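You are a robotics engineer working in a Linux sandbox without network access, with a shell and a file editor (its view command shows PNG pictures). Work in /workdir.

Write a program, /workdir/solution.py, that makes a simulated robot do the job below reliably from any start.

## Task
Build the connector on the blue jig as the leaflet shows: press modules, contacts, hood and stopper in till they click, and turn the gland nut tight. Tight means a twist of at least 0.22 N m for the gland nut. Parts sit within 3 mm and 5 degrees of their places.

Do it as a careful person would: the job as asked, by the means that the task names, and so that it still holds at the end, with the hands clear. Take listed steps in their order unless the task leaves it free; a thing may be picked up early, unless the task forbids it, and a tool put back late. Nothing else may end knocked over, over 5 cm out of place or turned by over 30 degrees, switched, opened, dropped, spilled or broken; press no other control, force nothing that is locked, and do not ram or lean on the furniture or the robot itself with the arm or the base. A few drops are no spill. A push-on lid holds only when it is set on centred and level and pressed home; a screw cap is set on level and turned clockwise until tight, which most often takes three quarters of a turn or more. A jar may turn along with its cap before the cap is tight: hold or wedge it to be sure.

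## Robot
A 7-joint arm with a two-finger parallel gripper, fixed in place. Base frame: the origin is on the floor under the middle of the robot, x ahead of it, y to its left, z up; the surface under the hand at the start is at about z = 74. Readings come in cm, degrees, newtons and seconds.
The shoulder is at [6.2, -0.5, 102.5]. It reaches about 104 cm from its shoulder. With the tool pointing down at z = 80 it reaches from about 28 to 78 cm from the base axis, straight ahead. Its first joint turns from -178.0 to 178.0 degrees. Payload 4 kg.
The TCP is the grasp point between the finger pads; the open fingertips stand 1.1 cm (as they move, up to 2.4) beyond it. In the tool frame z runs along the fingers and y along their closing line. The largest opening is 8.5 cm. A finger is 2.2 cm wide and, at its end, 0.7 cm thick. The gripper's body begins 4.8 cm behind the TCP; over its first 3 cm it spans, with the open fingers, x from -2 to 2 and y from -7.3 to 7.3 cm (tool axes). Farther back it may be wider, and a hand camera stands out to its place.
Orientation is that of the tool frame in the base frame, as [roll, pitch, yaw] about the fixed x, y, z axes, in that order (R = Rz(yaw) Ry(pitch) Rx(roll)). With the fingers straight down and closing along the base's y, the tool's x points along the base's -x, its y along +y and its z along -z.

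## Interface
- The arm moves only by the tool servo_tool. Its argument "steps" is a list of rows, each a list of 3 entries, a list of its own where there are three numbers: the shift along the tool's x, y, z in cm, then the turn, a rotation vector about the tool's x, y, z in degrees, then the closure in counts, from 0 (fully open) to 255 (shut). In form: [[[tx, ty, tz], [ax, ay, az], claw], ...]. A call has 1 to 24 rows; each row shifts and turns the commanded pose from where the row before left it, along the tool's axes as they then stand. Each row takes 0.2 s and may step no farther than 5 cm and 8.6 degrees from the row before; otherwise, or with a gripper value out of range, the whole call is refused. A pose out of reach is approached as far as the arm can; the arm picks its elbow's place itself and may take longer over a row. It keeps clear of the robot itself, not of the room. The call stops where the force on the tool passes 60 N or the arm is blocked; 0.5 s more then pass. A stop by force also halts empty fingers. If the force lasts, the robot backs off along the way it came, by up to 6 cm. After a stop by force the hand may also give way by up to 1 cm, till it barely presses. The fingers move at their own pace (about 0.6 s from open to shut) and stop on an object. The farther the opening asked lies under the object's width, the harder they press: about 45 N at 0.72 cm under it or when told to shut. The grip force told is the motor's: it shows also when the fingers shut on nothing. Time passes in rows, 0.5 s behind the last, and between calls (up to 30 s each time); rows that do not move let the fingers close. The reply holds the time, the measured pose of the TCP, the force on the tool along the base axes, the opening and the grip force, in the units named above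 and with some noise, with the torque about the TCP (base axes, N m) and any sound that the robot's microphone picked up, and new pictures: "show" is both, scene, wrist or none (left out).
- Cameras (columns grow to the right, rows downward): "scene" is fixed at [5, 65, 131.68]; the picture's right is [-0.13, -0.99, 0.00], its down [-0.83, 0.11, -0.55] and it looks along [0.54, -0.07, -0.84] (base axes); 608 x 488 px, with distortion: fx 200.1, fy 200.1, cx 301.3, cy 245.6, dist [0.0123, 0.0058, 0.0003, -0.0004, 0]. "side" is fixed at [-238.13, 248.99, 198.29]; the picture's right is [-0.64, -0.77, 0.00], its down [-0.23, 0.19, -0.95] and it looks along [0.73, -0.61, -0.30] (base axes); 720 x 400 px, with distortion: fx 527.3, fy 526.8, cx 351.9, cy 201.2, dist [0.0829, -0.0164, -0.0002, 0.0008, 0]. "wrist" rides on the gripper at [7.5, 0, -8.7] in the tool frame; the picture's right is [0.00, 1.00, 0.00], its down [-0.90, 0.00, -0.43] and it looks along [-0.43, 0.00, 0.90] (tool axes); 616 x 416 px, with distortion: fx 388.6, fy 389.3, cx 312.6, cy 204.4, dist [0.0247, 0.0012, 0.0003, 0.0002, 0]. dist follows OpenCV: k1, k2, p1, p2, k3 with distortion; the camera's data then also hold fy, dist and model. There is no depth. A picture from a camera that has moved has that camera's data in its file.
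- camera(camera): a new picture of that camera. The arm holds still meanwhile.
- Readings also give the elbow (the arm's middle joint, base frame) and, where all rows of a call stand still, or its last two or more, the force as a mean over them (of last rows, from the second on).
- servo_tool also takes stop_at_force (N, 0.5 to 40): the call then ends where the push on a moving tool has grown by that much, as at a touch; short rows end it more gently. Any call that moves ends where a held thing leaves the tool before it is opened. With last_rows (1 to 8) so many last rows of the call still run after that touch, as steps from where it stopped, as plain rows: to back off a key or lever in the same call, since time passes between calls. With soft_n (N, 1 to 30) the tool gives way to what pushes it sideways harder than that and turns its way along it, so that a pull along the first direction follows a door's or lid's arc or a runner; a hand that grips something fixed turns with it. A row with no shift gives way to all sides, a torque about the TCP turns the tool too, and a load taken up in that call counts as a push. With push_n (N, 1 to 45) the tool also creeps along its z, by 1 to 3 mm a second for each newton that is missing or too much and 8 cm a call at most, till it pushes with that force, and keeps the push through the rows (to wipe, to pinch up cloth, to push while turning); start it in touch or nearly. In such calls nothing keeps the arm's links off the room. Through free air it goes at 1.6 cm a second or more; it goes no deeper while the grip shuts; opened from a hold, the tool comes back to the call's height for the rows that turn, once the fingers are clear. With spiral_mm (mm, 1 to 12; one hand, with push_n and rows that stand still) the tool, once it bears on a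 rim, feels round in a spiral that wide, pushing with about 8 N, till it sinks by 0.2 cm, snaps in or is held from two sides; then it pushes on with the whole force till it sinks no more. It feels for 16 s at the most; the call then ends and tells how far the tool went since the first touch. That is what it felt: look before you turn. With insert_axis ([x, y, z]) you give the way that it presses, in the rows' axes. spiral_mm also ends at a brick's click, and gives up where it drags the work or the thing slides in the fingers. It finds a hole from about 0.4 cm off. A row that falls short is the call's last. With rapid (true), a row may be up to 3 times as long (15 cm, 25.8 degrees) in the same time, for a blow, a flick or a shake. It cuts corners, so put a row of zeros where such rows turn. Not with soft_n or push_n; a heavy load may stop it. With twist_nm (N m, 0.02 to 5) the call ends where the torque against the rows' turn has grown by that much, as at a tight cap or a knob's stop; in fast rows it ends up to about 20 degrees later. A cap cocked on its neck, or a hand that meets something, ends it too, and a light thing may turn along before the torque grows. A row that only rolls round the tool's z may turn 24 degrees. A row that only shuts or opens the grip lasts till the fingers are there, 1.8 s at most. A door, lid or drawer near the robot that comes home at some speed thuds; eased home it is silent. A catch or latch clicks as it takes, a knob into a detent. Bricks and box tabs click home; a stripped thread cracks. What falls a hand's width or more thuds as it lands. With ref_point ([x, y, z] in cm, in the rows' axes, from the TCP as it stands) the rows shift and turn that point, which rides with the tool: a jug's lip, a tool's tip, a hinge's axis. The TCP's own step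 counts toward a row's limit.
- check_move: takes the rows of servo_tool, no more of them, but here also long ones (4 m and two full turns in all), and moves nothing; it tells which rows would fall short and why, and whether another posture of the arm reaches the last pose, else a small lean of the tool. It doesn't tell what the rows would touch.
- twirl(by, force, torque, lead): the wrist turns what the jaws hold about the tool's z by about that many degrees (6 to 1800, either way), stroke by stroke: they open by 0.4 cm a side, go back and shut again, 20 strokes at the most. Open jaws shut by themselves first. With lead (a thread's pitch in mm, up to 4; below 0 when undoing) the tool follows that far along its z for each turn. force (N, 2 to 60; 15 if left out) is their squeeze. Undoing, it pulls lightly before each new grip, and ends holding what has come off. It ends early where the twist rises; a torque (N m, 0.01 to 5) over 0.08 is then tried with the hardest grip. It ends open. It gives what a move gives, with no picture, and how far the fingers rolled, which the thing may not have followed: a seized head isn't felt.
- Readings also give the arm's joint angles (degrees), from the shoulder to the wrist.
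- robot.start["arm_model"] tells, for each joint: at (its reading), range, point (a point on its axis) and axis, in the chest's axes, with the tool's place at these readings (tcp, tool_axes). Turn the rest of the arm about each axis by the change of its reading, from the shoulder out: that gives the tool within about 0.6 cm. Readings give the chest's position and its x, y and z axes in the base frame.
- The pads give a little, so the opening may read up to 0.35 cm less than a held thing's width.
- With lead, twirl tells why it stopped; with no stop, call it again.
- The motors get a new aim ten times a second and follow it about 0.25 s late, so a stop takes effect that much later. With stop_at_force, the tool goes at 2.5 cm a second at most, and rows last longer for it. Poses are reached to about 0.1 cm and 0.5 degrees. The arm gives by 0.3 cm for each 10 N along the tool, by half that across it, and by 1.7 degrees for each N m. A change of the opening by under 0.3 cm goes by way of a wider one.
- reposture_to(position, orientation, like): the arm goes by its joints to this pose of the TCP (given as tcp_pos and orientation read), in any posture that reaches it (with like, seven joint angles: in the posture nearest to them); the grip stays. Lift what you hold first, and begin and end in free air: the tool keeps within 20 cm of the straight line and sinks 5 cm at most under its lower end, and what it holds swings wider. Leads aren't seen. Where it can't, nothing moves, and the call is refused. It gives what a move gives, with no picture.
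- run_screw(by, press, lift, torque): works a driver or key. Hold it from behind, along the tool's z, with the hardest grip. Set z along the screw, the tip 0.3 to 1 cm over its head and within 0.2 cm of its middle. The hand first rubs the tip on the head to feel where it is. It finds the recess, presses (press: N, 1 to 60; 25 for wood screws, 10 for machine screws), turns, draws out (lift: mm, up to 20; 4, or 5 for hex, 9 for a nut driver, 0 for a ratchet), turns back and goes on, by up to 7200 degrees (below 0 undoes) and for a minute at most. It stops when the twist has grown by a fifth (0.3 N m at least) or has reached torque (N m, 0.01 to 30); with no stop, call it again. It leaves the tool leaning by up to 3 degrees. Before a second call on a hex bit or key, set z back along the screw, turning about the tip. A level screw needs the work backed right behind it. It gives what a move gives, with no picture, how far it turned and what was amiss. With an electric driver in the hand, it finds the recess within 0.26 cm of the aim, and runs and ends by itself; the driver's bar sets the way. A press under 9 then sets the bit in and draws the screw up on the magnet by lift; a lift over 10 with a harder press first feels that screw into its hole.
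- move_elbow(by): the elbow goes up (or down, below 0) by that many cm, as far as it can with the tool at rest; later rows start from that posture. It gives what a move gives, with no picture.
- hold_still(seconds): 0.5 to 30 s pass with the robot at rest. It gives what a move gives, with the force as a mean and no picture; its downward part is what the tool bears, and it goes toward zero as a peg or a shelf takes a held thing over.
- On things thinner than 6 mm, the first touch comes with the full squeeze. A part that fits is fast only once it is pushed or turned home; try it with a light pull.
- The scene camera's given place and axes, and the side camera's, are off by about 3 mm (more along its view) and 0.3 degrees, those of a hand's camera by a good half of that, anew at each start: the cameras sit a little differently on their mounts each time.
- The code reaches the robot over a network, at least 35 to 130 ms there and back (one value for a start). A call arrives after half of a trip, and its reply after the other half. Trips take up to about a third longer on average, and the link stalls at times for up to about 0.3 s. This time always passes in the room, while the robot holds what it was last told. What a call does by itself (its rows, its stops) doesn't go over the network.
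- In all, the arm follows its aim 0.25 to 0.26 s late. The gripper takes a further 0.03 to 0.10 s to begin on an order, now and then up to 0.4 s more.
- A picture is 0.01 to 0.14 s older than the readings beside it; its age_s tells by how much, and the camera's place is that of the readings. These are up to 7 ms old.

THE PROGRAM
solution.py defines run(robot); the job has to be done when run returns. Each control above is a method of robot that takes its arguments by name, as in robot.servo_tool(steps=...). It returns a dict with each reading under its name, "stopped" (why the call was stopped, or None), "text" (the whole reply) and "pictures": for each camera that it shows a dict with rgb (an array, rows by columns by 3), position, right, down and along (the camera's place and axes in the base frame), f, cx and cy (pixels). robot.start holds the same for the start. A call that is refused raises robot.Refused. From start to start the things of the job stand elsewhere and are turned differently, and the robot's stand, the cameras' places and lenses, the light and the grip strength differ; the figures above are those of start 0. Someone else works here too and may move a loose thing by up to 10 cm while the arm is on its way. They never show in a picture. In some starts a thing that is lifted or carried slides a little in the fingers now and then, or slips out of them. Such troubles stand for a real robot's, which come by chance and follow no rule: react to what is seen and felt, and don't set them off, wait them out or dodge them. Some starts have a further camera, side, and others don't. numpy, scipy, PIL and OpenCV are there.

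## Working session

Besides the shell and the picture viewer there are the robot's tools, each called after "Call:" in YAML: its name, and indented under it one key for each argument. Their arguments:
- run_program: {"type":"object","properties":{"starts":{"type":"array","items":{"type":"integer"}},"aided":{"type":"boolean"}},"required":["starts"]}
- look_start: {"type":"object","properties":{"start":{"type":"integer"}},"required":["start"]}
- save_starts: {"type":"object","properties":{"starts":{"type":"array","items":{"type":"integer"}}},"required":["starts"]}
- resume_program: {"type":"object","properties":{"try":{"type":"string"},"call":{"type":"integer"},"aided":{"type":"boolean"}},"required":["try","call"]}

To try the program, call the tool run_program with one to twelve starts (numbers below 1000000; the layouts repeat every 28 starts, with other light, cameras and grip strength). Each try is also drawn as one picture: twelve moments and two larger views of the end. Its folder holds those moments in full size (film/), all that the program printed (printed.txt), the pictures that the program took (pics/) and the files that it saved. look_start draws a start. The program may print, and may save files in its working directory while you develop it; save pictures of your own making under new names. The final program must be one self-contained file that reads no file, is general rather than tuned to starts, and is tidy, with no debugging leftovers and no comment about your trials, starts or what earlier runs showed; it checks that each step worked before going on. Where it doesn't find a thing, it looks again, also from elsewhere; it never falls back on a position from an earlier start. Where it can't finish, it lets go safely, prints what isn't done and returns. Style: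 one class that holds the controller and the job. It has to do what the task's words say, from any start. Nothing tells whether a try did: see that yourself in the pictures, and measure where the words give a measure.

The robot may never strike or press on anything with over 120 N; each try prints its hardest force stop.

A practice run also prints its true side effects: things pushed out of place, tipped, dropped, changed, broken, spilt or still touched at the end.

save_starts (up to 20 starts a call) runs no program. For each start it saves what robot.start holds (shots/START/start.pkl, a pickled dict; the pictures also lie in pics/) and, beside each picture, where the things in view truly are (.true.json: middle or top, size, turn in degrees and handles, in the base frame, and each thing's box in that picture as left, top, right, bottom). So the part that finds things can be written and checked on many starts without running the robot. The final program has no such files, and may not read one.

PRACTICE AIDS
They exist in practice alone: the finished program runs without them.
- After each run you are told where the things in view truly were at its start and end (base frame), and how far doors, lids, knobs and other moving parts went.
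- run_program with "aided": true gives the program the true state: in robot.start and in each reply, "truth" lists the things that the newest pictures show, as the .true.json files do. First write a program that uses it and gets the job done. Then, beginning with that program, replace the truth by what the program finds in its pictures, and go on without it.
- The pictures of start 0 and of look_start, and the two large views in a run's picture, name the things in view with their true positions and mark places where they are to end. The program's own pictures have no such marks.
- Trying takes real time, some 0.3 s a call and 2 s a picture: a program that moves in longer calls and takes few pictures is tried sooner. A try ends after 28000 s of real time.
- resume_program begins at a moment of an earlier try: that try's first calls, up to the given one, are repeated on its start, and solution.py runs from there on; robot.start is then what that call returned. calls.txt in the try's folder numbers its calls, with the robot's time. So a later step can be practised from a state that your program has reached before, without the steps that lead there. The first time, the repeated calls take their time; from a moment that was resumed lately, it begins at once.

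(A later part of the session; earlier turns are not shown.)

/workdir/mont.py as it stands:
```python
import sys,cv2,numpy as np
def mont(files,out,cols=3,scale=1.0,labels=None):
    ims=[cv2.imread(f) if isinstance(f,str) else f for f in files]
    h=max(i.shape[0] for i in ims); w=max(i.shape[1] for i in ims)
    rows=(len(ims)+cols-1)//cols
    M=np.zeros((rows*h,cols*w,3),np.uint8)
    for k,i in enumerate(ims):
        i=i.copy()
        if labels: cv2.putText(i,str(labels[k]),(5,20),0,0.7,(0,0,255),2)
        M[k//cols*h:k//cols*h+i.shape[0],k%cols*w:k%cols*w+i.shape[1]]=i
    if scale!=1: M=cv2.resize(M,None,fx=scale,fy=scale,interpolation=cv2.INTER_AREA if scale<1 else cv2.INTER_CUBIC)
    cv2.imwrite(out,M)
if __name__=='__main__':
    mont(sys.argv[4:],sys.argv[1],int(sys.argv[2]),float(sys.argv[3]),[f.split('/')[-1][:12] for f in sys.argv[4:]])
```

View /workdir/tmp/a.png

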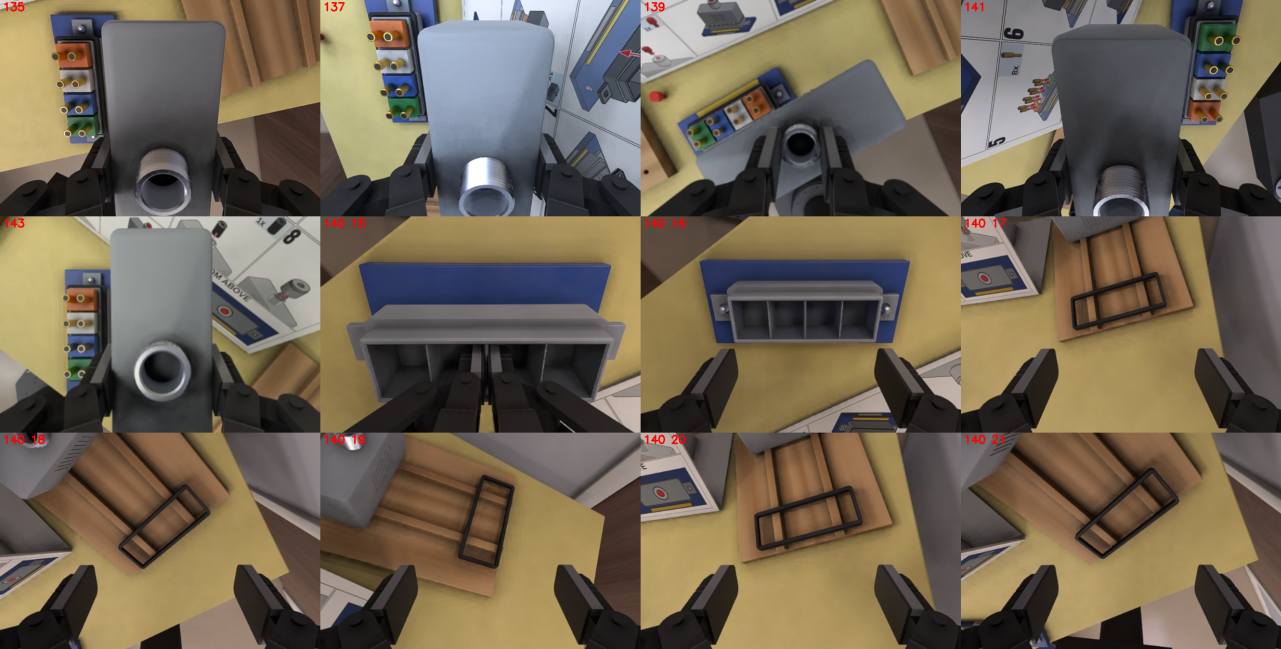

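Call:
run_program:
  starts: [144,145,146,147,148,149,150,151,152,153,154,155]

```text
start 144: the program ran to its end; ended at 1001 s after 506 calls; force stops 0; side effects: none; picture: runs/050_start144/film.png
truly, at the start (base frame, cm): connector jig middle [45.0, 17.3, 75.4], turned 14.0 degrees; connector housing middle [70.9, 6.6, 78.1], turned -54.0 degrees; housing gasket middle [63.9, 1.6, 76.5], turned -54.0 degrees; orange module middle [26.3, 55.1, 79.0], turned -44.0 degrees; white module middle [18.8, 62.3, 79.0], turned -44.0 degrees; blue module middle [27.3, 47.9, 79.0], turned -133.0 degrees; green module middle [22.6, 58.7, 79.0], turned -44.0 degrees; power contact middle [22.9, 44.0, 76.7], turned -44.0 degrees; connector hood middle [77.9, 11.7, 80.2], turned -54.0 degrees; gland nut middle [20.8, 53.2, 78.0], turned -44.0 degrees; gland stopper middle [21.0, 27.7, 75.3], turned 141.0 degrees; connector leaflet middle [54.3, 40.0, 87.3], turned -46.0 degrees; connector parts block middle [19.0, 51.3, 75.6], turned -44.0 degrees
truly, at the end (base frame, cm): connector jig middle [45.0, 17.3, 75.4], turned 14.0 degrees; connector housing middle [45.0, 17.3, 77.3], turned 14.0 degrees; housing gasket middle [45.1, 17.3, 78.1], turned 14.0 degrees; orange module middle [40.4, 16.1, 78.3], turned -166.0 degrees; white module middle [43.5, 16.9, 78.3], turned -166.0 degrees; blue module middle [46.5, 17.7, 78.3], turned -166.0 degrees; green module middle [49.6, 18.4, 78.3], turned -166.0 degrees; connector hood middle [45.0, 17.3, 82.5], turned 14.0 degrees; gland nut middle [45.0, 17.3, 86.8], turned -74.0 degrees; gland stopper middle [45.0, 17.3, 87.9], turned 107.0 degrees; connector leaflet middle [54.3, 40.0, 87.3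], turned -46.0 degrees; connector shell rest middle [70.9, 6.6, 75.1], turned -54.0 degrees
Trouble: the leaflet cannot be read
Trouble: stopped on the way: stopped in row 13: the held thing left the tool; the commanded pose is now the measured one
The connector is built.

start 145: the program ran to its end; ended at 952 s after 465 calls; force stops 0; side effects: none; picture: runs/050_start145/film.png
truly, at the start (base frame, cm): connector jig middle [33.1, 40.3, 75.4], turned -44.0 degrees; connector housing middle [70.3, 20.3, 78.1], turned -32.0 degrees; housing gasket middle [65.7, 13.0, 76.5], turned -32.0 degrees; orange module middle [20.9, 68.5, 79.0], turned -41.0 degrees; white module middle [13.0, 75.3, 79.0], turned -41.0 degrees; blue module middle [19.1, 62.2, 79.0], turned 51.0 degrees; green module middle [16.9, 71.9, 79.0], turned -41.0 degrees; power contact middle [17.9, 57.2, 76.7], turned -41.0 degrees; connector hood middle [83.7, 31.0, 78.5], turned -51.0 degrees; gland nut middle [15.5, 66.3, 78.0], turned -41.0 degrees; connector leaflet middle [49.7, 52.0, 87.3], turned -44.0 degrees; connector parts block middle [13.8, 64.3, 75.6], turned -41.0 degrees
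truly, at the end (base frame, cm): connector jig middle [33.1, 40.4, 75.4], turned -44.0 degrees; connector housing middle [33.1, 40.4, 77.3], turned -44.0 degrees; housing gasket middle [33.2, 40.4, 78.1], turned 136.0 degrees; white module middle [32.0, 41.5, 78.3], turned -45.0 degrees; blue module middle [34.3, 39.3, 78.3], turned 135.0 degrees; connector hood middle [33.1, 40.4, 82.5], turned 135.0 degrees; gland nut middle [33.1, 40.4, 86.8], turned -70.0 degrees; gland stopper middle [33.1, 40.4, 87.9], turned 95.0 degrees; connector leaflet middle [49.7, 52.0, 87.3], turned -44.0 degrees; connector parts block middle [13.7, 64.3, 75.6], turned -41.0 degrees
Trouble: the hood does not go in
Trouble: the hood does not go in
The connector is built.

start 146: the program ran to its end; ended at 1060 s after 548 calls; force stops 0; side effects: none; picture: runs/050_start146/film.png
truly, at the start (base frame, cm): connector jig middle [37.3, 32.6, 75.4], turned -140.0 degrees; connector housing middle [49.9, 15.7, 75.9], turned 73.0 degrees; housing gasket middle [69.3, 3.7, 76.5], turned -38.0 degrees; orange module middle [27.6, 56.8, 79.0], turned -47.0 degrees; power contact middle [12.9, 57.3, 76.7], turned -47.0 degrees; white module middle [20.5, 64.4, 79.0], turned -47.0 degrees; power contact middle [12.6, 49.9, 76.7], turned -47.0 degrees; power contact middle [16.4, 53.5, 76.7], turned -47.0 degrees; blue module middle [31.1, 53.0, 79.0], turned -47.0 degrees; power contact middle [16.2, 46.1, 76.7], turned -47.0 degrees; power contact middle [20.0, 49.7, 76.7], turned -47.0 degrees; green module middle [24.0, 60.6, 79.0], turned -47.0 degrees; power contact middle [19.8, 42.3, 76.7], turned -47.0 degrees; power contact middle [23.6, 45.9, 76.7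], turned -47.0 degrees; connector hood middle [90.2, 14.9, 78.6], turned -97.0 degrees; gland nut middle [22.0, 55.1, 78.0], turned -47.0 degrees
truly, at the end (base frame, cm): connector jig middle [37.3, 32.6, 75.4], turned -140.0 degrees; connector housing middle [37.3, 32.6, 77.3], turned -139.0 degrees; housing gasket middle [37.3, 32.6, 78.1], turned 40.0 degrees; orange module middle [40.9, 35.7, 78.3], turned -139.0 degrees; white module middle [38.5, 33.7, 78.3], turned -140.0 degrees; blue module middle [36.1, 31.6, 78.3], turned -139.0 degrees; green module middle [33.7, 29.6, 78.3], turned -140.0 degrees; connector hood middle [37.3, 32.6, 82.5], turned 40.0 degrees; gland nut middle [37.3, 32.6, 86.8], turned -94.0 degrees; gland stopper middle [37.3, 32.6, 87.9], turned -128.0 degrees; connector leaflet middle [57.9, 43.7, 87.3], turned -45.0 degrees; connector parts block middle [20.1, 53.3, 75.6], turned -47.0 degrees
The first module does not click: turning the housing round.
The connector is built.

start 147: the program ran to its end; ended at 856 s after 419 calls; force stops 0; side effects: none; picture: runs/050_start147/film.png
truly, at the start (base frame, cm): connector jig middle [41.2, 6.3, 75.4], turned 74.0 degrees; connector housing middle [55.4, -24.5, 78.1], turned -85.0 degrees; housing gasket middle [46.9, -25.2, 76.5], turned -85.0 degrees; orange module middle [57.8, 43.4, 79.0], turned -90.0 degrees; white module middle [57.7, 53.8, 79.0], turned -90.0 degrees; blue module middle [57.8, 38.2, 79.0], turned -90.0 degrees; green module middle [57.8, 48.6, 79.0], turned -90.0 degrees; connector hood middle [64.0, -23.8, 80.2], turned -85.0 degrees; connector shell rest middle [55.4, -24.5, 75.1], turned -85.0 degrees; connector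 leaflet middle [61.6, 11.6, 87.3], turned -86.0 degrees
truly, at the end (base frame, cm): connector jig middle [41.1, 6.0, 75.4], turned 74.0 degrees; connector housing middle [41.1, 6.0, 77.3], turned 74.0 degrees; housing gasket middle [41.1, 6.1, 78.1], turned 74.0 degrees; orange module middle [39.8, 1.5, 78.3], turned -106.0 degrees; white module middle [40.7, 4.5, 78.3], turned -106.0 degrees; blue module middle [41.6, 7.6, 78.3], turned -106.0 degrees; green module middle [42.4, 10.6, 78.3], turned -106.0 degrees; connector hood middle [41.1, 6.0, 82.5], turned 74.0 degrees; gland nut middle [41.1, 6.0, 86.8], turned -133.0 degrees; gland stopper middle [41.1, 6.0, 87.9], turned -11.0 degrees; connector leaflet middle [61.6, 11.6, 87.3], turned -86.0 degrees; connector shell rest middle [55.4, -24.5, 75.1], turned -85.0 degrees
The connector is built.

start 148: the program ran to its end; ended at 858 s after 423 calls; force stops 0; side effects: none; picture: runs/050_start148/film.png
truly, at the start (base frame, cm): connector jig middle [45.5, 24.7, 75.4], turned -147.0 degrees; connector housing middle [66.4, 7.7, 78.1], turned -38.0 degrees; housing gasket middle [61.1, 1.0, 76.5], turned -38.0 degrees; rubber grommet middle [13.4, 64.9, 78.0], turned -43.0 degrees; orange module middle [24.6, 61.6, 79.0], turned -43.0 degrees; power contact middle [6.3, 57.3, 76.7], turned -43.0 degrees; power contact middle [9.9, 61.1, 76.7], turned -43.0 degrees; white module middle [17.0, 68.7, 79.0], turned -43.0 degrees; power contact middle [10.1, 53.8, 76.7], turned -43.0 degrees; power contact middle [13.6, 57.6, 76.7], turned -43.0 degrees; blue module middle [25.9, 55.8, 79.0], turned -140.0 degrees; power contact middle [13.9, 50.2, 76.7], turned -43.0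 degrees; power contact middle [17.4, 54.0, 76.7], turned -43.0 degrees; green module middle [20.8, 65.1, 79.0], turned -43.0 degrees; power contact middle [17.7, 46.7, 76.7], turned -43.0 degrees; power contact middle [21.2, 50.4, 76.7], turned -43.0 degrees
truly, at the end (base frame, cm): connector jig middle [45.5, 24.7, 75.4], turned -147.0 degrees; connector housing middle [45.5, 24.7, 77.3], turned -146.0 degrees; housing gasket middle [45.5, 24.7, 78.1], turned 34.0 degrees; orange module middle [49.5, 27.3, 78.3], turned -146.0 degrees; white module middle [46.8, 25.6, 78.3], turned -146.0 degrees; blue module middle [44.2, 23.8, 78.3], turned -146.0 degrees; green module middle [41.6, 22.1, 78.3], turned -146.0 degrees; connector hood middle [45.5, 24.7, 82.5], turned 34.0 degrees; gland nut middle [45.5, 24.7, 86.8], turned -98.0 degrees; gland stopper middle [45.5, 24.7, 87.9], turned 10.0 degrees; connector leaflet middle [54.4, 47.3, 87.3], turned -45.0 degrees; connector shell rest middle [66.4, 7.7, 75.1], turned -38.0 degrees
The connector is built.

start 149: the program ran to its end; ended at 804 s after 400 calls; force stops 0; side effects: none; picture: runs/050_start149/film.png
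truly, at the start (base frame, cm): connector jig middle [38.8, 22.8, 75.4], turned -52.0 degrees; connector housing middle [67.9, 12.0, 78.1], turned -38.0 degrees; housing gasket middle [62.6, 5.2, 76.5], turned -38.0 degrees; orange module middle [27.6, 66.5, 79.0], turned -48.0 degrees; white module middle [20.7, 74.3, 79.0], turned -48.0 degrees; blue module middle [31.0, 62.6, 79.0], turned -48.0 degrees; green module middle [24.1, 70.4, 79.0], turned -48.0 degrees; power contact middle [23.2, 55.7, 76.7], turned -48.0 degrees; connector hood middle [73.1, 18.8, 80.2], turned -38.0 degrees; gland nut middle [22.0, 65.0, 78.0], turned -48.0 degrees; connector leaflet middle [52.2, 45.9, 87.3], turned -44.0 degrees
truly, at the end (base frame, cm): connector jig middle [38.8, 22.8, 75.4], turned -52.0 degrees; connector housing middle [38.8, 22.8, 77.3], turned -52.0 degrees; housing gasket middle [38.8, 22.9, 78.1], turned -51.0 degrees; orange module middle [35.9, 26.5, 78.3], turned -52.0 degrees; white module middle [37.8, 24.1, 78.3], turned 128.0 degrees; blue module middle [39.8, 21.6, 78.3], turned 129.0 degrees; green module middle [41.8, 19.1, 78.3], turned 128.0 degrees; connector hood middle [38.8, 22.8, 82.5], turned -52.0 degrees; gland nut middle [38.8, 22.8, 86.8], turned -99.0 degrees; gland stopper middle [38.8, 22.8, 87.9], turned -98.0 degrees; connector leaflet middle [52.2, 45.9, 87.3], turned -44.0 degrees; connector shell rest middle [67.9, 12.0, 75.1], turned -38.0 degrees
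The connector is built.

start 150: the program ran to its end; ended at 793 s after 424 calls; force stops 0; side effects: none; picture: runs/050_start150/film.png
truly, at the start (base frame, cm): connector jig middle [37.2, -3.8, 75.4], turned 120.0 degrees; connector housing middle [46.5, -30.2, 78.1], turned -101.0 degrees; housing gasket middle [38.1, -28.6, 76.5], turned -101.0 degrees; rubber grommet middle [47.4, 47.3, 78.0], turned -101.0 degrees; orange module middle [50.5, 36.1, 79.0], turned -101.0 degrees; power contact middle [37.2, 49.4, 76.7], turned -101.0 degrees; power contact middle [42.3, 48.4, 76.7], turned -101.0 degrees; white module middle [52.5, 46.3, 79.0], turned -101.0 degrees; power contact middle [36.2, 44.3, 76.7], turned -101.0 degrees; power contact middle [41.3, 43.3, 76.7], turned -101.0 degrees; blue module middle [49.4, 31.0, 79.0], turned -101.0 degrees; power contact middle [35.2, 39.2, 76.7], turned -101.0 degrees; power contact middle [40.3, 38.2, 76.7], turned -101.0 degrees; green module middle [51.5, 41.2, 79.0], turned -101.0 degrees; power contact middle [34.1, 34.1, 76.7], turned -101.0 degrees; power contact middle [39.2, 33.1, 76.7], turned -101.0 degrees
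truly, at the end (base frame, cm): connector jig middle [37.2, -3.8, 75.4], turned 120.0 degrees; connector housing middle [37.2, -3.8, 77.3], turned 120.0 degrees; housing gasket middle [37.2, -3.9, 78.1], turned -60.0 degrees; connector hood middle [37.2, -3.8, 82.5], turned 120.0 degrees; gland nut middle [37.2, -3.8, 86.8], turned -157.0 degrees; gland stopper middle [37.2, -3.8, 87.9], turned 12.0 degrees; connector leaflet middle [61.9, 5.0, 87.3], turned -90.0 degrees; connector shell rest middle [46.5, -30.2, 75.1], turned -101.0 degrees
The connector is built.

start 151: the program ran to its end; ended at 785 s after 418 calls; force stops 0; side effects: none; picture: runs/050_start151/film.png
truly, at the start (base frame, cm): connector jig middle [31.5, 38.5, 75.4], turned -45.0 degrees; connector housing middle [59.2, 15.6, 78.1], turned -54.0 degrees; housing gasket middle [52.3, 10.5, 76.5], turned -54.0 degrees; orange module middle [17.3, 71.6, 79.0], turned -43.0 degrees; white module middle [9.7, 78.7, 79.0], turned -43.0 degrees; blue module middle [15.6, 65.9, 79.0], turned -107.0 degrees; green module middle [13.5, 75.2, 79.0], turned -43.0 degrees; connector hood middle [75.8, 21.2, 78.5], turned 109.0 degrees; gland nut middle [11.9, 69.6, 78.0], turned -43.0 degrees; connector shell rest middle [59.2, 15.6, 75.1], turned -54.0 degrees; connector leaflet middle [43.6, 50.8, 87.3], turned -44.0 degrees
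truly, at the end (base frame, cm): connector jig middle [31.5, 38.6, 75.4], turned -45.0 degrees; connector housing middle [31.5, 38.6, 77.3], turned -45.0 degrees; housing gasket middle [31.5, 38.6, 78.1], turned 135.0 degrees; orange module middle [28.1, 41.9, 78.3], turned -45.0 degrees; white module middle [30.4, 39.7, 78.3], turned -45.0 degrees; blue module middle [32.6, 37.5, 78.3], turned -45.0 degrees; green module middle [34.8, 35.2, 78.3], turned -45.0 degrees; connector hood middle [31.5, 38.6, 82.5], turned 135.0 degrees; gland nut middle [31.5, 38.6, 86.8], turned -87.0 degrees; gland stopper middle [31.5, 38.6, 87.9], turned -177.0 degrees; connector leaflet middle [43.6, 50.8, 87.3], turned -44.0 degrees
The connector is built.

start 152: the program ran to its end; ended at 780 s after 412 calls; force stops 0; side effects: none; picture: runs/050_start152/film.png
truly, at the start (base frame, cm): connector jig middle [39.1, 36.5, 75.4], turned 122.0 degrees; connector housing middle [59.1, 19.3, 78.1], turned -42.0 degrees; housing gasket middle [53.3, 12.9, 76.5], turned -42.0 degrees; orange module middle [17.3, 65.4, 79.0], turned 42.0 degrees; white module middle [8.9, 77.8, 79.0], turned -36.0 degrees; power contact middle [4.0, 62.1, 76.7], turned -36.0 degrees; power contact middle [7.1, 66.3, 76.7], turned -36.0 degrees; blue module middle [21.6, 68.7, 79.0], turned -36.0 degrees; power contact middle [8.3, 59.1, 76.7], turned -36.0 degrees; power contact middle [11.3, 63.3, 76.7], turned -36.0 degrees; green module middle [13.1, 74.8, 79.0], turned -36.0 degrees; power contact middle [12.5, 56.1, 76.7], turned -36.0 degrees; power contact middle [15.5, 60.3, 76.7], turned -36.0 degrees; connector hood middle [64.8, 25.7, 80.2], turned -42.0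 degrees; gland nut middle [12.2, 69.1, 78.0], turned -36.0 degrees; gland stopper middle [32.6, 51.3, 75.3], turned 173.0 degrees
truly, at the end (base frame, cm): connector jig middle [39.1, 36.6, 75.4], turned 122.0 degrees; connector housing middle [39.1, 36.6, 77.3], turned 122.0 degrees; housing gasket middle [39.1, 36.6, 78.1], turned 122.0 degrees; orange module middle [41.6, 32.6, 78.3], turned 122.0 degrees; white module middle [40.0, 35.3, 78.3], turned -57.0 degrees; blue module middle [38.3, 37.9, 78.3], turned -57.0 degrees; green module middle [36.6, 40.6, 78.3], turned -58.0 degrees; connector hood middle [39.1, 36.6, 82.5], turned 122.0 degrees; gland nut middle [39.1, 36.6, 86.8], turned -94.0 degrees; gland stopper middle [39.1, 36.6, 87.9], turned 163.0 degrees; connector leaflet middle [47.3, 54.3, 87.3], turned -45.0 degrees; connector shell rest middle [59.1, 19.3, 75.1], turned -42.0 degrees
The connector is built.

start 153: the program ran to its end; ended at 1177 s after 599 calls; force stops 0; side effects: none; picture: runs/050_start153/film.png
truly, at the start (base frame, cm): connector jig middle [29.4, 36.2, 75.4], turned 151.0 degrees; connector housing middle [46.8, 23.6, 75.9], turned 98.0 degrees; housing gasket middle [60.2, 1.1, 76.5], turned -48.0 degrees; rubber grommet middle [13.2, 67.7, 78.0], turned -35.0 degrees; orange module middle [24.7, 66.0, 79.0], turned -35.0 degrees; power contact middle [7.2, 59.1, 76.7], turned -35.0 degrees; power contact middle [10.2, 63.4, 76.7], turned -35.0 degrees; white module middle [16.1, 72.0, 79.0], turned -35.0 degrees; power contact middle [11.5, 56.2, 76.7], turned -35.0 degrees; power contact middle [14.5, 60.4, 76.7], turned -35.0 degrees; blue module middle [28.9, 63.1,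 79.0], turned -35.0 degrees; power contact middle [15.8, 53.2, 76.7], turned -35.0 degrees; power contact middle [18.8, 57.5, 76.7], turned -35.0 degrees; green module middle [20.4, 69.0, 79.0], turned -35.0 degrees; power contact middle [20.1, 50.2, 76.7], turned -35.0 degrees; power contact middle [23.0, 54.5, 76.7], turned -35.0 degrees
truly, at the end (base frame, cm): connector jig middle [29.4, 36.2, 75.4], turned 151.0 degrees; connector housing middle [29.4, 36.2, 77.3], turned 151.0 degrees; housing gasket middle [29.4, 36.2, 78.1], turned 151.0 degrees; orange module middle [33.6, 34.0, 78.3], turned 151.0 degrees; white module middle [30.8, 35.5, 78.3], turned 151.0 degrees; blue module middle [28.0, 37.0, 78.3], turned 151.0 degrees; green module middle [25.3, 38.5, 78.3], turned -29.0 degrees; connector hood middle [29.4, 36.2, 82.5], turned -28.0 degrees; gland nut middle [29.4, 36.2, 86.8], turned 11.0 degrees; gland stopper middle [29.4, 36.2, 87.9], turned -42.0 degrees; connector leaflet middle [53.6, 45.7, 87.3], turned -45.0 degrees; connector parts block middle [18.1, 61.1, 75.6], turned -35.0 degrees
The first module does not click: turning the housing round.
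Trouble: the fingers touched something beside the gasket
The connector is built.

start 154: the program ran to its end; ended at 758 s after 407 calls; force stops 0; side effects: none; picture: runs/050_start154/film.png
truly, at the start (base frame, cm): connector jig middle [39.0, 7.7, 75.4], turned -119.0 degrees; connector housing middle [44.4, -35.3, 78.1], turned -97.0 degrees; housing gasket middle [35.9, -34.2, 76.5], turned -97.0 degrees; rubber grommet middle [42.6, 42.2, 78.0], turned -89.0 degrees; orange module middle [48.0, 31.8, 79.0], turned -89.0 degrees; power contact middle [32.2, 42.0, 76.7], turned -89.0 degrees; power contact middle [37.4, 42.1, 76.7], turned -89.0 degrees; white module middle [47.8, 42.2, 79.0], turned -89.0 degrees; power contact middle [32.3, 36.8, 76.7], turned -89.0 degrees; power contact middle [37.5, 36.9, 76.7], turned -89.0 degrees; blue module middle [48.1, 26.6, 79.0], turned -89.0 degrees; power contact middle [32.4, 31.6, 76.7], turned -89.0 degrees; power contact middle [37.6, 31.7, 76.7], turned -89.0 degrees; green module middle [47.9, 37.0, 79.0], turned -89.0 degrees; power contact middle [32.5, 26.4, 76.7], turned -89.0 degrees; power contact middle [37.7, 26.5, 76.7], turned -89.0 degrees
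truly, at the end (base frame, cm): connector jig middle [39.0, 7.7, 75.4], turned -119.0 degrees; connector housing middle [39.0, 7.7, 77.3], turned -119.0 degrees; housing gasket middle [39.1, 7.8, 78.1], turned 61.0 degrees; orange module middle [41.3, 11.9, 78.3], turned -119.0 degrees; white module middle [39.8, 9.1, 78.3], turned -119.0 degrees; blue module middle [38.3, 6.4, 78.3], turned -119.0 degrees; green module middle [36.7, 3.6, 78.3], turned -119.0 degrees; connector hood middle [39.0, 7.7, 82.5], turned 61.0 degrees; gland nut middle [39.0, 7.7, 86.8], turned -130.0 degrees; gland stopper middle [39.0, 7.7, 87.9], turned 170.0 degrees; connector leaflet middle [61.1, 0.0, 87.3], turned -88.0 degrees; connector parts block middle [40.1, 34.3, 75.6], turned -89.0 degrees
The connector is built.

start 155: the program ran to its end; ended at 818 s after 416 calls; force stops 0; side effects: none; picture: runs/050_start155/film.png
truly, at the start (base frame, cm): connector jig middle [28.5, 34.4, 75.4], turned -60.0 degrees; connector housing middle [61.0, 18.6, 78.1], turned -36.0 degrees; housing gasket middle [55.9, 11.7, 76.5], turned -36.0 degrees; rubber grommet middle [5.5, 69.6, 78.0], turned -45.0 degrees; orange module middle [16.6, 65.9, 79.0], turned -45.0 degrees; white module middle [9.2, 73.3, 79.0], turned -45.0 degrees; blue module middle [20.2, 62.2, 79.0], turned -45.0 degrees; green module middle [12.9, 69.6, 79.0], turned -45.0 degrees; connector hood middle [74.5, 30.7, 78.5], turned -64.0 degrees; gland nut middle [11.0, 64.1, 78.0], turned -45.0 degrees; gland stopper middle [4.5, 77.3, 75.3], turned -43.0 degrees; connector leaflet middle [43.8, 50.8, 87.3], turned -45.0 degrees; connector shell rest middle [61.0, 18.6, 75.1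], turned -36.0 degrees; connector parts block middle [9.2, 62.2, 75.6], turned -45.0 degrees
truly, at the end (base frame, cm): connector jig middle [28.5, 34.5, 75.4], turned -60.0 degrees; connector housing middle [28.5, 34.5, 77.3], turned -60.0 degrees; housing gasket middle [28.5, 34.4, 78.1], turned 120.0 degrees; connector hood middle [28.5, 34.5, 82.5], turned 120.0 degrees; gland nut middle [28.5, 34.5, 86.8], turned -87.0 degrees; gland stopper middle [28.5, 34.5, 87.9], turned -83.0 degrees; connector leaflet middle [43.8, 50.8, 87.3], turned -45.0 degrees; connector parts block middle [9.2, 62.2, 75.6], turned -45.0 degrees
The connector is built.
```

```bash
cd /workdir && cat src/p0_head.py
```

```text
"""Builds the modular connector on its jig, as the leaflet shows.

All seeing is done with the wrist camera: parts are found by colour and outline and then fitted to the
edges in the pictures. Lengths are in cm, angles in degrees, poses are 4 x 4 matrices in the base frame.
"""
from collections import namedtuple
from itertools import permutations, product
from types import SimpleNamespace

import cv2
import numpy as np
from scipy.spatial.transform import Rotation

# A prism is an upright rounded rectangle: middle x, y, half sizes a, b, corner radius, foot and top.
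Prism = namedtuple("Prism", "x y a b r z0 z1")
# An outline is what a prism draws in a picture. side: 1 for a body, -1 for an opening in one.
# dark: 1 where the prism is darker than what is round it, -1 where lighter. bevel: radius of its edges.
Outline = namedtuple("Outline", "prism side dark bevel", defaults=(1, 0, 0.0))
# A kind of thing: colour, solids, outlines, spots that show the colour, heights over the table at which
# it may stand, the turn after which it looks the same (0: round), and the grid on which it is sought.
Kind = namedtuple("Kind", "colour solids outlines spots levels period step")
# A way to hold a part: its width there, the lowest the fingertips may be on it, the tool's turns about it,
# the most that the tool may lean, the place on the part, how far the pads may be rolled off its faces,
# whether the pads are on the two ends of a part that lies on its side, and how far they are set off sideways.
Hold = namedtuple("Hold", "width low yaws lean at rolls by_ends aside",
                  defaults=(180, (0, 0), (0, 10, -10, 18, -18), False, 0))
# How a part goes in: its holds (the best first) when it stands, when it lies askew, and to move it out of a
# tight spot; how far over its seat it may first touch, and from how far over it it stands by itself; whether
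# it clicks; its turns on the seat.
Fitting = namedtuple("Fitting", "holds side_holds spare_holds mouth stands clicks yaws")


def box(a, b, z0, z1, x=0.0, y=0.0, r=0.0):
    return Prism(x, y, a, b, r, z0, z1)


def disc(r, z0, z1, x=0.0, y=0.0):
    return Prism(x, y, r, r, r, z0, z1)


def grid(xs, ys, z):
    return np.array([(x, y, z) for x in xs for y in ys], float)


def ring(r, z):
    turns = np.arange(8) * np.pi / 4
    return np.c_[r * np.cos(turns), r * np.sin(turns), np.full(8, z)]


def spare_holds(length, widths, depth, yaws, lean=0):
    """Holds on a part that lies on its side: near its foot, near its top, and with the pads on its two ends.
    One that stands against something is held with the pads' edges."""
    return [Hold(widths[0], -1.2, yaws), Hold(widths[1], length - 1, yaws),
            *(Hold(length, -depth, yaws, lean, rolls=(0,), by_ends=True, aside=aside)
              for aside in (0, 0.8, -0.8, 1.0, -1.0)),
            *(Hold(widths[1], length - 1, yaws, 18, aside=aside) for aside in (0.55, -0.55))]


def module(colour):
    holes = [Outline(disc(0.32, 4.55, 4.55, y=y), dark=1) for y in (-HOLE_Y, HOLE_Y)]
    return Kind(colour, [box(1.42, 1.82, 0, 4.6)], [Outline(box(1.42, 1.82, 0, 4.6), bevel=0.04)] + holes,
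                grid((-1, 1), (-1.4, -0.5, 0.5, 1.4), 4.6), (BLOCK_TOP, 0), 180, 0.2)


BLOCK_TOP, RAIL_TOP, JIG_TOP, HOOD_TOP, MODULE_SEAM = 2.7, 2.2, 1.4, 10.8, 1.95
PIN_X, CELL_PITCH, HOLE_Y, CONTACT_PITCH = 8.1, 3.09, 0.9, 5.2
STANDS = ("block", "rest", "jig")
COLOURS = ("orange", "white", "blue", "green")
KINDS = {
    "jig": Kind("blue",
                [box(10, 4.5, 0, 1.4), box(6, 0.47, 1.4, 1.7, y=-3.87),
                 disc(0.4, 1.4, 2.8, -PIN_X), disc(0.4, 1.4, 2.8, PIN_X)],
                [Outline(box(10, 4.5, 0, 1.4), bevel=0.1), Outline(box(6, 0.47, 1.7, 1.7, y=-3.87))],
                np.r_[grid((-9, -5, -2, 2, 5, 9), (3.7,), 1.4), grid((-9, -7.5, 7.5, 9), (-3.7, -2.2, 2.2), 1.4)],
                (0,), 360, 0.4),
    "housing": Kind("grey",
                    [box(6.9, 2.7, 0, 2.4, r=0.6), box(6.48, 2.18, 2.4, 3.8), box(9.3, 1.3, 0, 0.5)],
                    [Outline(box(6.19, 1.86, 3.75, 3.75), dark=1),
                     Outline(box(6.9, 2.7, 0, 2.4, r=0.6), bevel=0.1), Outline(box(9.3, 1.3, 0, 0.5))]
                    + [Outline(disc(0.44, 0.5, 0.5, x)) for x in (-PIN_X, PIN_X)],
                    grid((-6, -3, 0, 3, 6), (-2, 2), 3.8), (RAIL_TOP, 0, 0.7, JIG_TOP), 180, 0.3),
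    "gasket": Kind("black",
                   [box(7, 0.28, 0, 0.7, y=y) for y in (-2.52, 2.52)]
                   + [box(0.25, 2.8, 0, 0.7, x) for x in (-6.77, 6.77)],
                   [Outline(box(7.03, 2.81, 0, 0.7, r=0.7), dark=1, bevel=0.15),
                    Outline(box(6.53, 2.25, 0, 0.7, r=0.2), side=-1, dark=-1, bevel=0.15)],
                   np.r_[grid((-6, -3, 0, 3, 6), (-2.53, 2.53), 0.6), grid((-6.78, 6.78), (-1, 1), 0.6)],
                   (RAIL_TOP, 0), 180, 0.25),
    "hood": Kind("grey", [box(6.9, 2.65, 0, 6.3, r=0.6), disc(1.25, 6.3, 8.05)],
                 [Outline(box(6.9, 2.65, 0, 6.3, r=0.6), bevel=0.3), Outline(disc(0.89, 8.0, 8.0), dark=1),
                  Outline(disc(1.25, 6.3, 8.05))],
                 grid((-6, -4.5, -3, 3, 4.5, 6), (-2, 0, 2), 6.3), (RAIL_TOP, 0, 0.7), 180, 0.35),
    "contact": Kind("gold", [disc(0.5, 2.2, 4.4), disc(0.27, 0, 2.2)],
                    [Outline(disc(0.5, 2.2, 4.4), bevel=0.08), Outline(disc(0.335, 4.4, 4.4), dark=1),
                     Outline(disc(0.27, 0, 2.2))],
                    np.r_[ring(0.43, 4.38), ring(0.5, 3.8), ring(0.5, 3.0)], (BLOCK_TOP - 2.2,), 0, 0.12),
    "grommet": Kind("black", [disc(0.85, 0, 2.7)], [Outline(disc(0.85, 0, 2.7), dark=1, bevel=0.08)],
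                    ring(0.6, 2.7), (BLOCK_TOP, 0), 0, 0.15),
    "nut": Kind("grey", [disc(1.65, 0, 2.6)],
                [Outline(disc(1.62, 0, 2.6), bevel=0.1), Outline(disc(0.5, 2.52, 2.52), dark=1)],
                ring(1.1, 2.6), (BLOCK_TOP, 0), 0, 0.15),
    "stopper": Kind("red", [disc(0.88, 1.55, 2.6), disc(0.39, 0, 1.55)],
                    [Outline(disc(0.87, 1.5, 2.6), bevel=0.1), Outline(disc(0.42, 0.04, 1.5))],
                    ring(0.3, 2.6), (0, BLOCK_TOP - 1.55, BLOCK_TOP), 0, 0.15),
    "block": Kind("wood", [box(10.5, 10.5, 0, BLOCK_TOP)], [Outline(box(10.5, 10.5, 0, BLOCK_TOP), bevel=0.1)],
                  grid((-9.5, -5, 0, 5, 9.5), (-9.5, -5, 0, 5, 9.5), BLOCK_TOP), (0,), 90, 0.5),
    "rest": Kind("wood", [box(10.5, 11.8, 0, 1)] + [box(0.6, 11.8, 1, RAIL_TOP, x) for x in (-4, 4)],
                 [Outline(box(10.5, 11.8, 0, 1), bevel=0.05)],
                 grid((-9.8, -5, 0, 5, 9.8), (-11, -4.3, 4.3, 11), 1), (0,), 180, 0.5),
    **{colour: module(colour) for colour in COLOURS},
}
# The leaflet's own frame lies in its sheet, with the origin in the middle of the bottom edge.
SHEET_WIDTH, SHEET_HEIGHT, SHEET_SLOPE = 42.0, 29.7, 59.4
KINDS["leaflet"] = Kind("paper", [box(SHEET_WIDTH / 2, 1.9, -min(1.73 * y + 1.5, 23 - 0.58 * y), 0, y=y)
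                                  for y in np.linspace(1.9, SHEET_HEIGHT - 1.9, 8)],
                        [Outline(box(SHEET_WIDTH / 2, SHEET_HEIGHT / 2, 0, 0, y=SHEET_HEIGHT / 2), dark=-1)],
                        grid(np.linspace(-19.5, 19.5, 8), (0.4, 5, 11, 17, 23, 28.5), 0), (1.0,), 360, 0.8)

MODULE_SPOTS = ((13.5, 23.7), (14.5, 23.3), (15.5, 22.9), (16.5, 22.5))  # in the leaflet's fourth picture

ENDS, SIDES, ROUND = (0, 180), (90, 270), range(0, 360, 15)
LEANS, MOST_SLANT = (0, 8, -8, 16, -16, 24, -24, 31, -31, 38, -38, 45, -45), 56
GASKET_PINCHES = [Hold(0.65, 0.35, ENDS, 30, at, range(-70, 71, 10)) for at in product((0, -4, 4), (-2.52, 2.52))]
HOOD_NECK = Hold(2.5, 6.5, ROUND, rolls=(0,))
STEM_HOLDS = [Hold(0.9, 0.75, ROUND, aside=aside) for aside in (0, 0.55, -0.55)]  # on a stopper that stands on its head
FITTINGS = {
    "housing": Fitting([Hold(5.4, 0.6, ENDS), Hold(0.15, 1.1, SIDES, 8), Hold(4.36, 2.55, ENDS)],
                       [Hold(0.15, 2.45, SIDES, 50)], [], 1.4, 0.3, False, (0,)),
    "gasket": Fitting([Hold(5.62, -0.7, ENDS), Hold(5.62, 0.2, ENDS)], [Hold(5.62, 0.0, ENDS), *GASKET_PINCHES], [],
                      1.4, 0.8, False, ENDS),
    "contact": Fitting([Hold(1.0, 2.45, ROUND), Hold(1.0, 3.2, ROUND)], [Hold(1.0, 1.85, ROUND)],
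                       spare_holds(4.4, (0.54, 1.0), -0.1, ROUND), 2.2, 1.0, True, ROUND),
    "hood": Fitting([Hold(5.3, 3.0, ENDS), Hold(5.3, 4.2, ENDS), HOOD_NECK], [HOOD_NECK, Hold(5.3, 3.0, ENDS, 54)],
                    [Hold(6.3, 1.0, ENDS, 45, by_ends=True, aside=aside) for aside in (3, -3, 5, -5)],
                    2.1, 0.3, True, ENDS),
    "grommet": Fitting([Hold(1.7, 0.9, ROUND), Hold(1.7, 1.8, ROUND)], [Hold(1.7, 0.8, ROUND)],
                       spare_holds(2.7, (1.7, 1.7), 0, ROUND), 1.6, 0.95, False, ROUND),
    "nut": Fitting([Hold(3.45, 0.4, ROUND)], [Hold(3.45, 0.3, ROUND)], spare_holds(2.6, (3.45, 3.45), 0.5, ROUND),
                   1.6, 0.25, False, ROUND),
    "stopper": Fitting([Hold(1.8, 1.1, ROUND), Hold(1.8, 1.7, ROUND)], [Hold(1.8, 0.85, ROUND)],
                       spare_holds(2.6, (0.9, 1.8), 0, ROUND), 1.55, 0.8, True, ROUND),
    **{colour: Fitting([Hold(3.64, 2.2, ENDS), Hold(2.84, 2.8, SIDES), Hold(3.64, 3.4, ENDS)],
                       [Hold(3.64, 2.4, ENDS), Hold(2.84, 2.6, SIDES)],
                       spare_holds(4.6, (3.64, 3.64), 0.5, ENDS, 27) + spare_holds(4.6, (2.84, 2.84), 0.5, SIDES, 27),
                       3.2, 2.1, True, ENDS) for colour in COLOURS},
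}
LIFT = 3.5
# How a part may have slid down between the pads and swung, the least first.
SLIDES = sorted(product(np.arange(0, 2.5, 0.4), range(-42, 43, 7)), key=lambda slide: slide[0] + abs(slide[1]) / 12)
NUT_TRAVEL, NUT_TWIST = 0.6, 0.3  # down its thread, and in N m

# Colours as ranges of hue, saturation, and brightness next to the table's.
SHADES = {
    "yellow": ((40, 75), (0.22, 0.6), (0, 9)), "table": ((41, 60), (0.28, 0.55), (0, 9)),
    "wood": ((18, 40), (0.28, 0.6), (0.25, 9)), "orange": ((10, 32), (0.58, 1), (0.4, 9)),
    "gold": ((24, 45), (0.54, 1), (0.2, 9)),
    "red": ((-20, 12), (0.5, 1), (0.3, 9)), "green": ((105, 170), (0.3, 1), (0.2, 9)),
    "blue": ((205, 250), (0.33, 1), (0.2, 9)), "grey": ((-999, 999), (0, 0.3), (0.38, 9)),
    "white": ((-999, 999), (0, 0.2), (0.7, 9)), "paper": ((-999, 999), (0, 0.2), (0.6, 9)),
    "black": ((-999, 999), (0, 0.45), (0, 0.45)),
}
GOLD_SHARE = 0.7  # the rest of a contact glints
TABLE_TINT = np.array([1.0, 0.926, 0.61])


def shift(x=0.0, y=0.0, z=0.0):
    pose = np.eye(4)
    pose[:3, 3] = x, y, z
    return pose


def turn(x=0.0, y=0.0, z=0.0):
    """The pose that turns by a rotation vector."""
    pose = np.eye(4)
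    pose[:3, :3] = cv2.Rodrigues(np.radians([x, y, z]))[0]
    return pose


def turn_of(pose):
    return Rotation.from_matrix(pose[:3, :3]).as_rotvec(degrees=True)


def nudge(six):
    return shift(*six[:3]) @ turn(*six[3:])


def carry(pose, points):
    return points @ pose[:3, :3].T + pose[:3, 3]


def heading(vector):
    return np.degrees(np.arctan2(vector[1], vector[0]))


def wrap(angle, period=360):
    return (angle + period / 2) % period - period / 2


def unit(vectors):
    return vectors / np.maximum(np.linalg.norm(vectors, axis=-1, keepdims=True), 1e-9)


def apart(a, b):
    return np.linalg.norm(a[:3, 3] - b[:3, 3])


def distance(prism, points):
    """Signed distance of points, given in the prism's frame, from its surface."""
    u = np.abs(points[..., 0] - prism.x) - prism.a + prism.r
    v = np.abs(points[..., 1] - prism.y) - prism.b + prism.r
    flat = np.hypot(np.maximum(u, 0), np.maximum(v, 0)) + np.minimum(np.maximum(u, v), 0) - prism.r
    high = np.maximum(prism.z0 - points[..., 2], points[..., 2] - prism.z1)
    return np.hypot(np.maximum(flat, 0), np.maximum(high, 0)) + np.minimum(np.maximum(flat, high), 0)


def corners(prism):
    return np.array(list(product((prism.x - prism.a, prism.x + prism.a), (prism.y - prism.b, prism.y + prism.b),
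                                 (prism.z0, prism.z1))))


def hull(prism):
    """Points that span a prism."""
    if prism.a != prism.r:
        return corners(prism)
    rim = border(prism, 0.3)[0]
    return np.r_[rim + (0, 0, prism.z0), rim + (0, 0, prism.z1)]


def border(prism, gap):
    """Points round a prism, about gap apart and at height 0, with their outward normals."""
    a, b, r = prism.a - prism.r, prism.b - prism.r, prism.r
    if a + b < 1e-6:
        turns = np.linspace(0, 2 * np.pi, int(np.clip(9 * r / gap, 12, 28)), endpoint=False)
        normals = np.c_[np.cos(turns), np.sin(turns), 0 * turns]
        return r * normals + (prism.x, prism.y, 0), normals
    points, normals = [], []
    for sign in (-1, 1):
        for half, across, (i, j) in ((a, prism.b, (0, 1)), (b, prism.a, (1, 0))):
            count = int(np.clip(2 * half / gap, 3, 22))
            side, normal = np.zeros((2, count, 3))
            side[:, i] = ((np.arange(count) + 0.5) * 2 / count - 1) * half
            side[:, j], normal[:, j] = sign * across, sign
            points.append(side)
            normals.append(normal)
    return np.concatenate(points) + (prism.x, prism.y, 0), np.concatenate(normals)


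def top(kind):
    return max(prism.z1 for prism in kind.solids)


def is_big(kind):
    return kind.spots.max() > 5


def is_upright(pose):
    return pose[2, 2] > 0.87


def flanks(kind):
    """Points on the sides of a kind."""
    return np.concatenate([border(prism, 1.5)[0] + (0, 0, prism.z0 + part * (prism.z1 - prism.z0))
                           for prism in kind.solids for part in (0.2, 0.8)])


def skin(kind):
    """Points along the upper and lower edges of a kind."""
    return np.concatenate([border(prism, 1.0)[0] + (0, 0, z) for prism in kind.solids for z in (prism.z0, prism.z1)])


def toppled(kind):
    """The pose in which a kind lies on its long side, and the kind of boxes that it then looks like from above."""
    pose = turn(x=90) @ shift(z=-top(kind) / 2)
    pose[2, 3] = -carry(pose, skin(kind))[:, 2].min()
    boxes = []
    for prism in kind.solids:
        points = carry(pose, corners(prism))
        middle, half = points.mean(0), np.ptp(points, axis=0) / 2
        boxes.append(box(*half[:2], 0, middle[2] + half[2] - 0.7 * prism.r, *middle[:2]))
    spots = [grid(np.linspace(-0.5, 0.5, 3) * p.a + p.x, np.linspace(-0.6, 0.6, 3) * p.b + p.y, p.z1) for p in boxes]
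    return pose, kind._replace(outlines=[Outline(p) for p in boxes], spots=np.concatenate(spots), period=360)


def attitudes(kind):
    """Poses of a kind, turned every way about its middle."""
    return [turn(z=bearing) @ turn(y=tilt) @ turn(z=spin) @ shift(z=-top(kind) / 2)
            for tilt in range(0, 181, 18)
            for bearing in np.linspace(0, 360, 1 + int(19.9 * np.sin(np.radians(tilt))), endpoint=False)
            for spin in np.arange(0, kind.period or 1, 22.5)]


def joined(kind, part, seat):
    """A kind with a part added at a seat."""
    def moved(prism):
        return prism._replace(x=prism.x + seat[0], y=prism.y + seat[1], z0=prism.z0 + seat[2], z1=prism.z1 + seat[2])
    return kind._replace(solids=kind.solids + [moved(prism) for prism in part.solids],
                         outlines=kind.outlines + [o._replace(prism=moved(o.prism)) for o in part.outlines])


def lookalikes(colour):
    """The colours of other things that may pass for a colour."""
    return ("paper", "grey", "white") if colour in ("grey", "white") else ("paper", colour)


def sort_of(name):
    return name.split()[0]


def fingertip(opening):
    """How far the fingertips stand beyond the TCP."""
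    return np.sqrt(5.715 ** 2 - (opening / 2 - 0.6) ** 2) - 3.32


inverse = np.linalg.inv
UP = np.array([0, 0, 1.0])
DOWN = np.diag([1.0, -1, -1, 1])
CAMERA = shift(7.5, 0, -8.7) @ turn(y=-25.46) @ turn(z=90)
MAST_AZIMUTH = 84.0  # farther left, a raised arm meets the robot's own mast


class Trouble(Exception):
    """A step did not work out."""


class Defeat(Exception):
    """A step did not work out, try as the robot might."""


class ConnectorBuilder:
    """The controller and the job."""

    def __init__(self, robot):
        self.robot = robot
        self.arm = robot.start["arm_model"]
        self.chest = shift(*robot.start["chest position"])
        self.chest[:3, :3] = np.array(robot.start["chest axes"]).T
        self.shoulder = carry(self.chest, np.array(self.arm["point"][0]))
        self.mount = CAMERA
        self.balance = np.ones(3)
        self.table_z = 74.0
        self.table = None
        self.room = []
        self.things = {}
        self.kinds = dict(KINDS)
        self.fitted = []  # the parts that are home, with their seats
        self.astray = set()  # parts that may have fallen
        self.cornered = set()  # parts for which no grasp was found
        self.misses = []  # grasps that did not work
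        self.second_look = False  # whether the part last taken up may yet be taken to stand in its place
        self.turns = 0  # how often the housing was turned round
        self.held = None
        self.claw = 0
        self.clicked = False
        self.take(robot.start)
```

```bash
cd /workdir && python - <<'EOF'
import glob,cv2
from mont import mont
def fs(s): return sorted(glob.glob(f'runs/050_start{s}/pics/*_wrist.png'),key=lambda f:int(f.split('/')[-1][:-10]))
F=fs(145); print(len(F))
sel=F[-27:-7]
mont(sel,'tmp/a.png',5,0.42,[f.split('/')[-1][:3] for f in sel])
F=fs(144); sel=F[1:17]
mont(sel,'tmp/b.png',4,0.5,[f.split('/')[-1][:3] for f in sel])
EOF
```

```text
77
```

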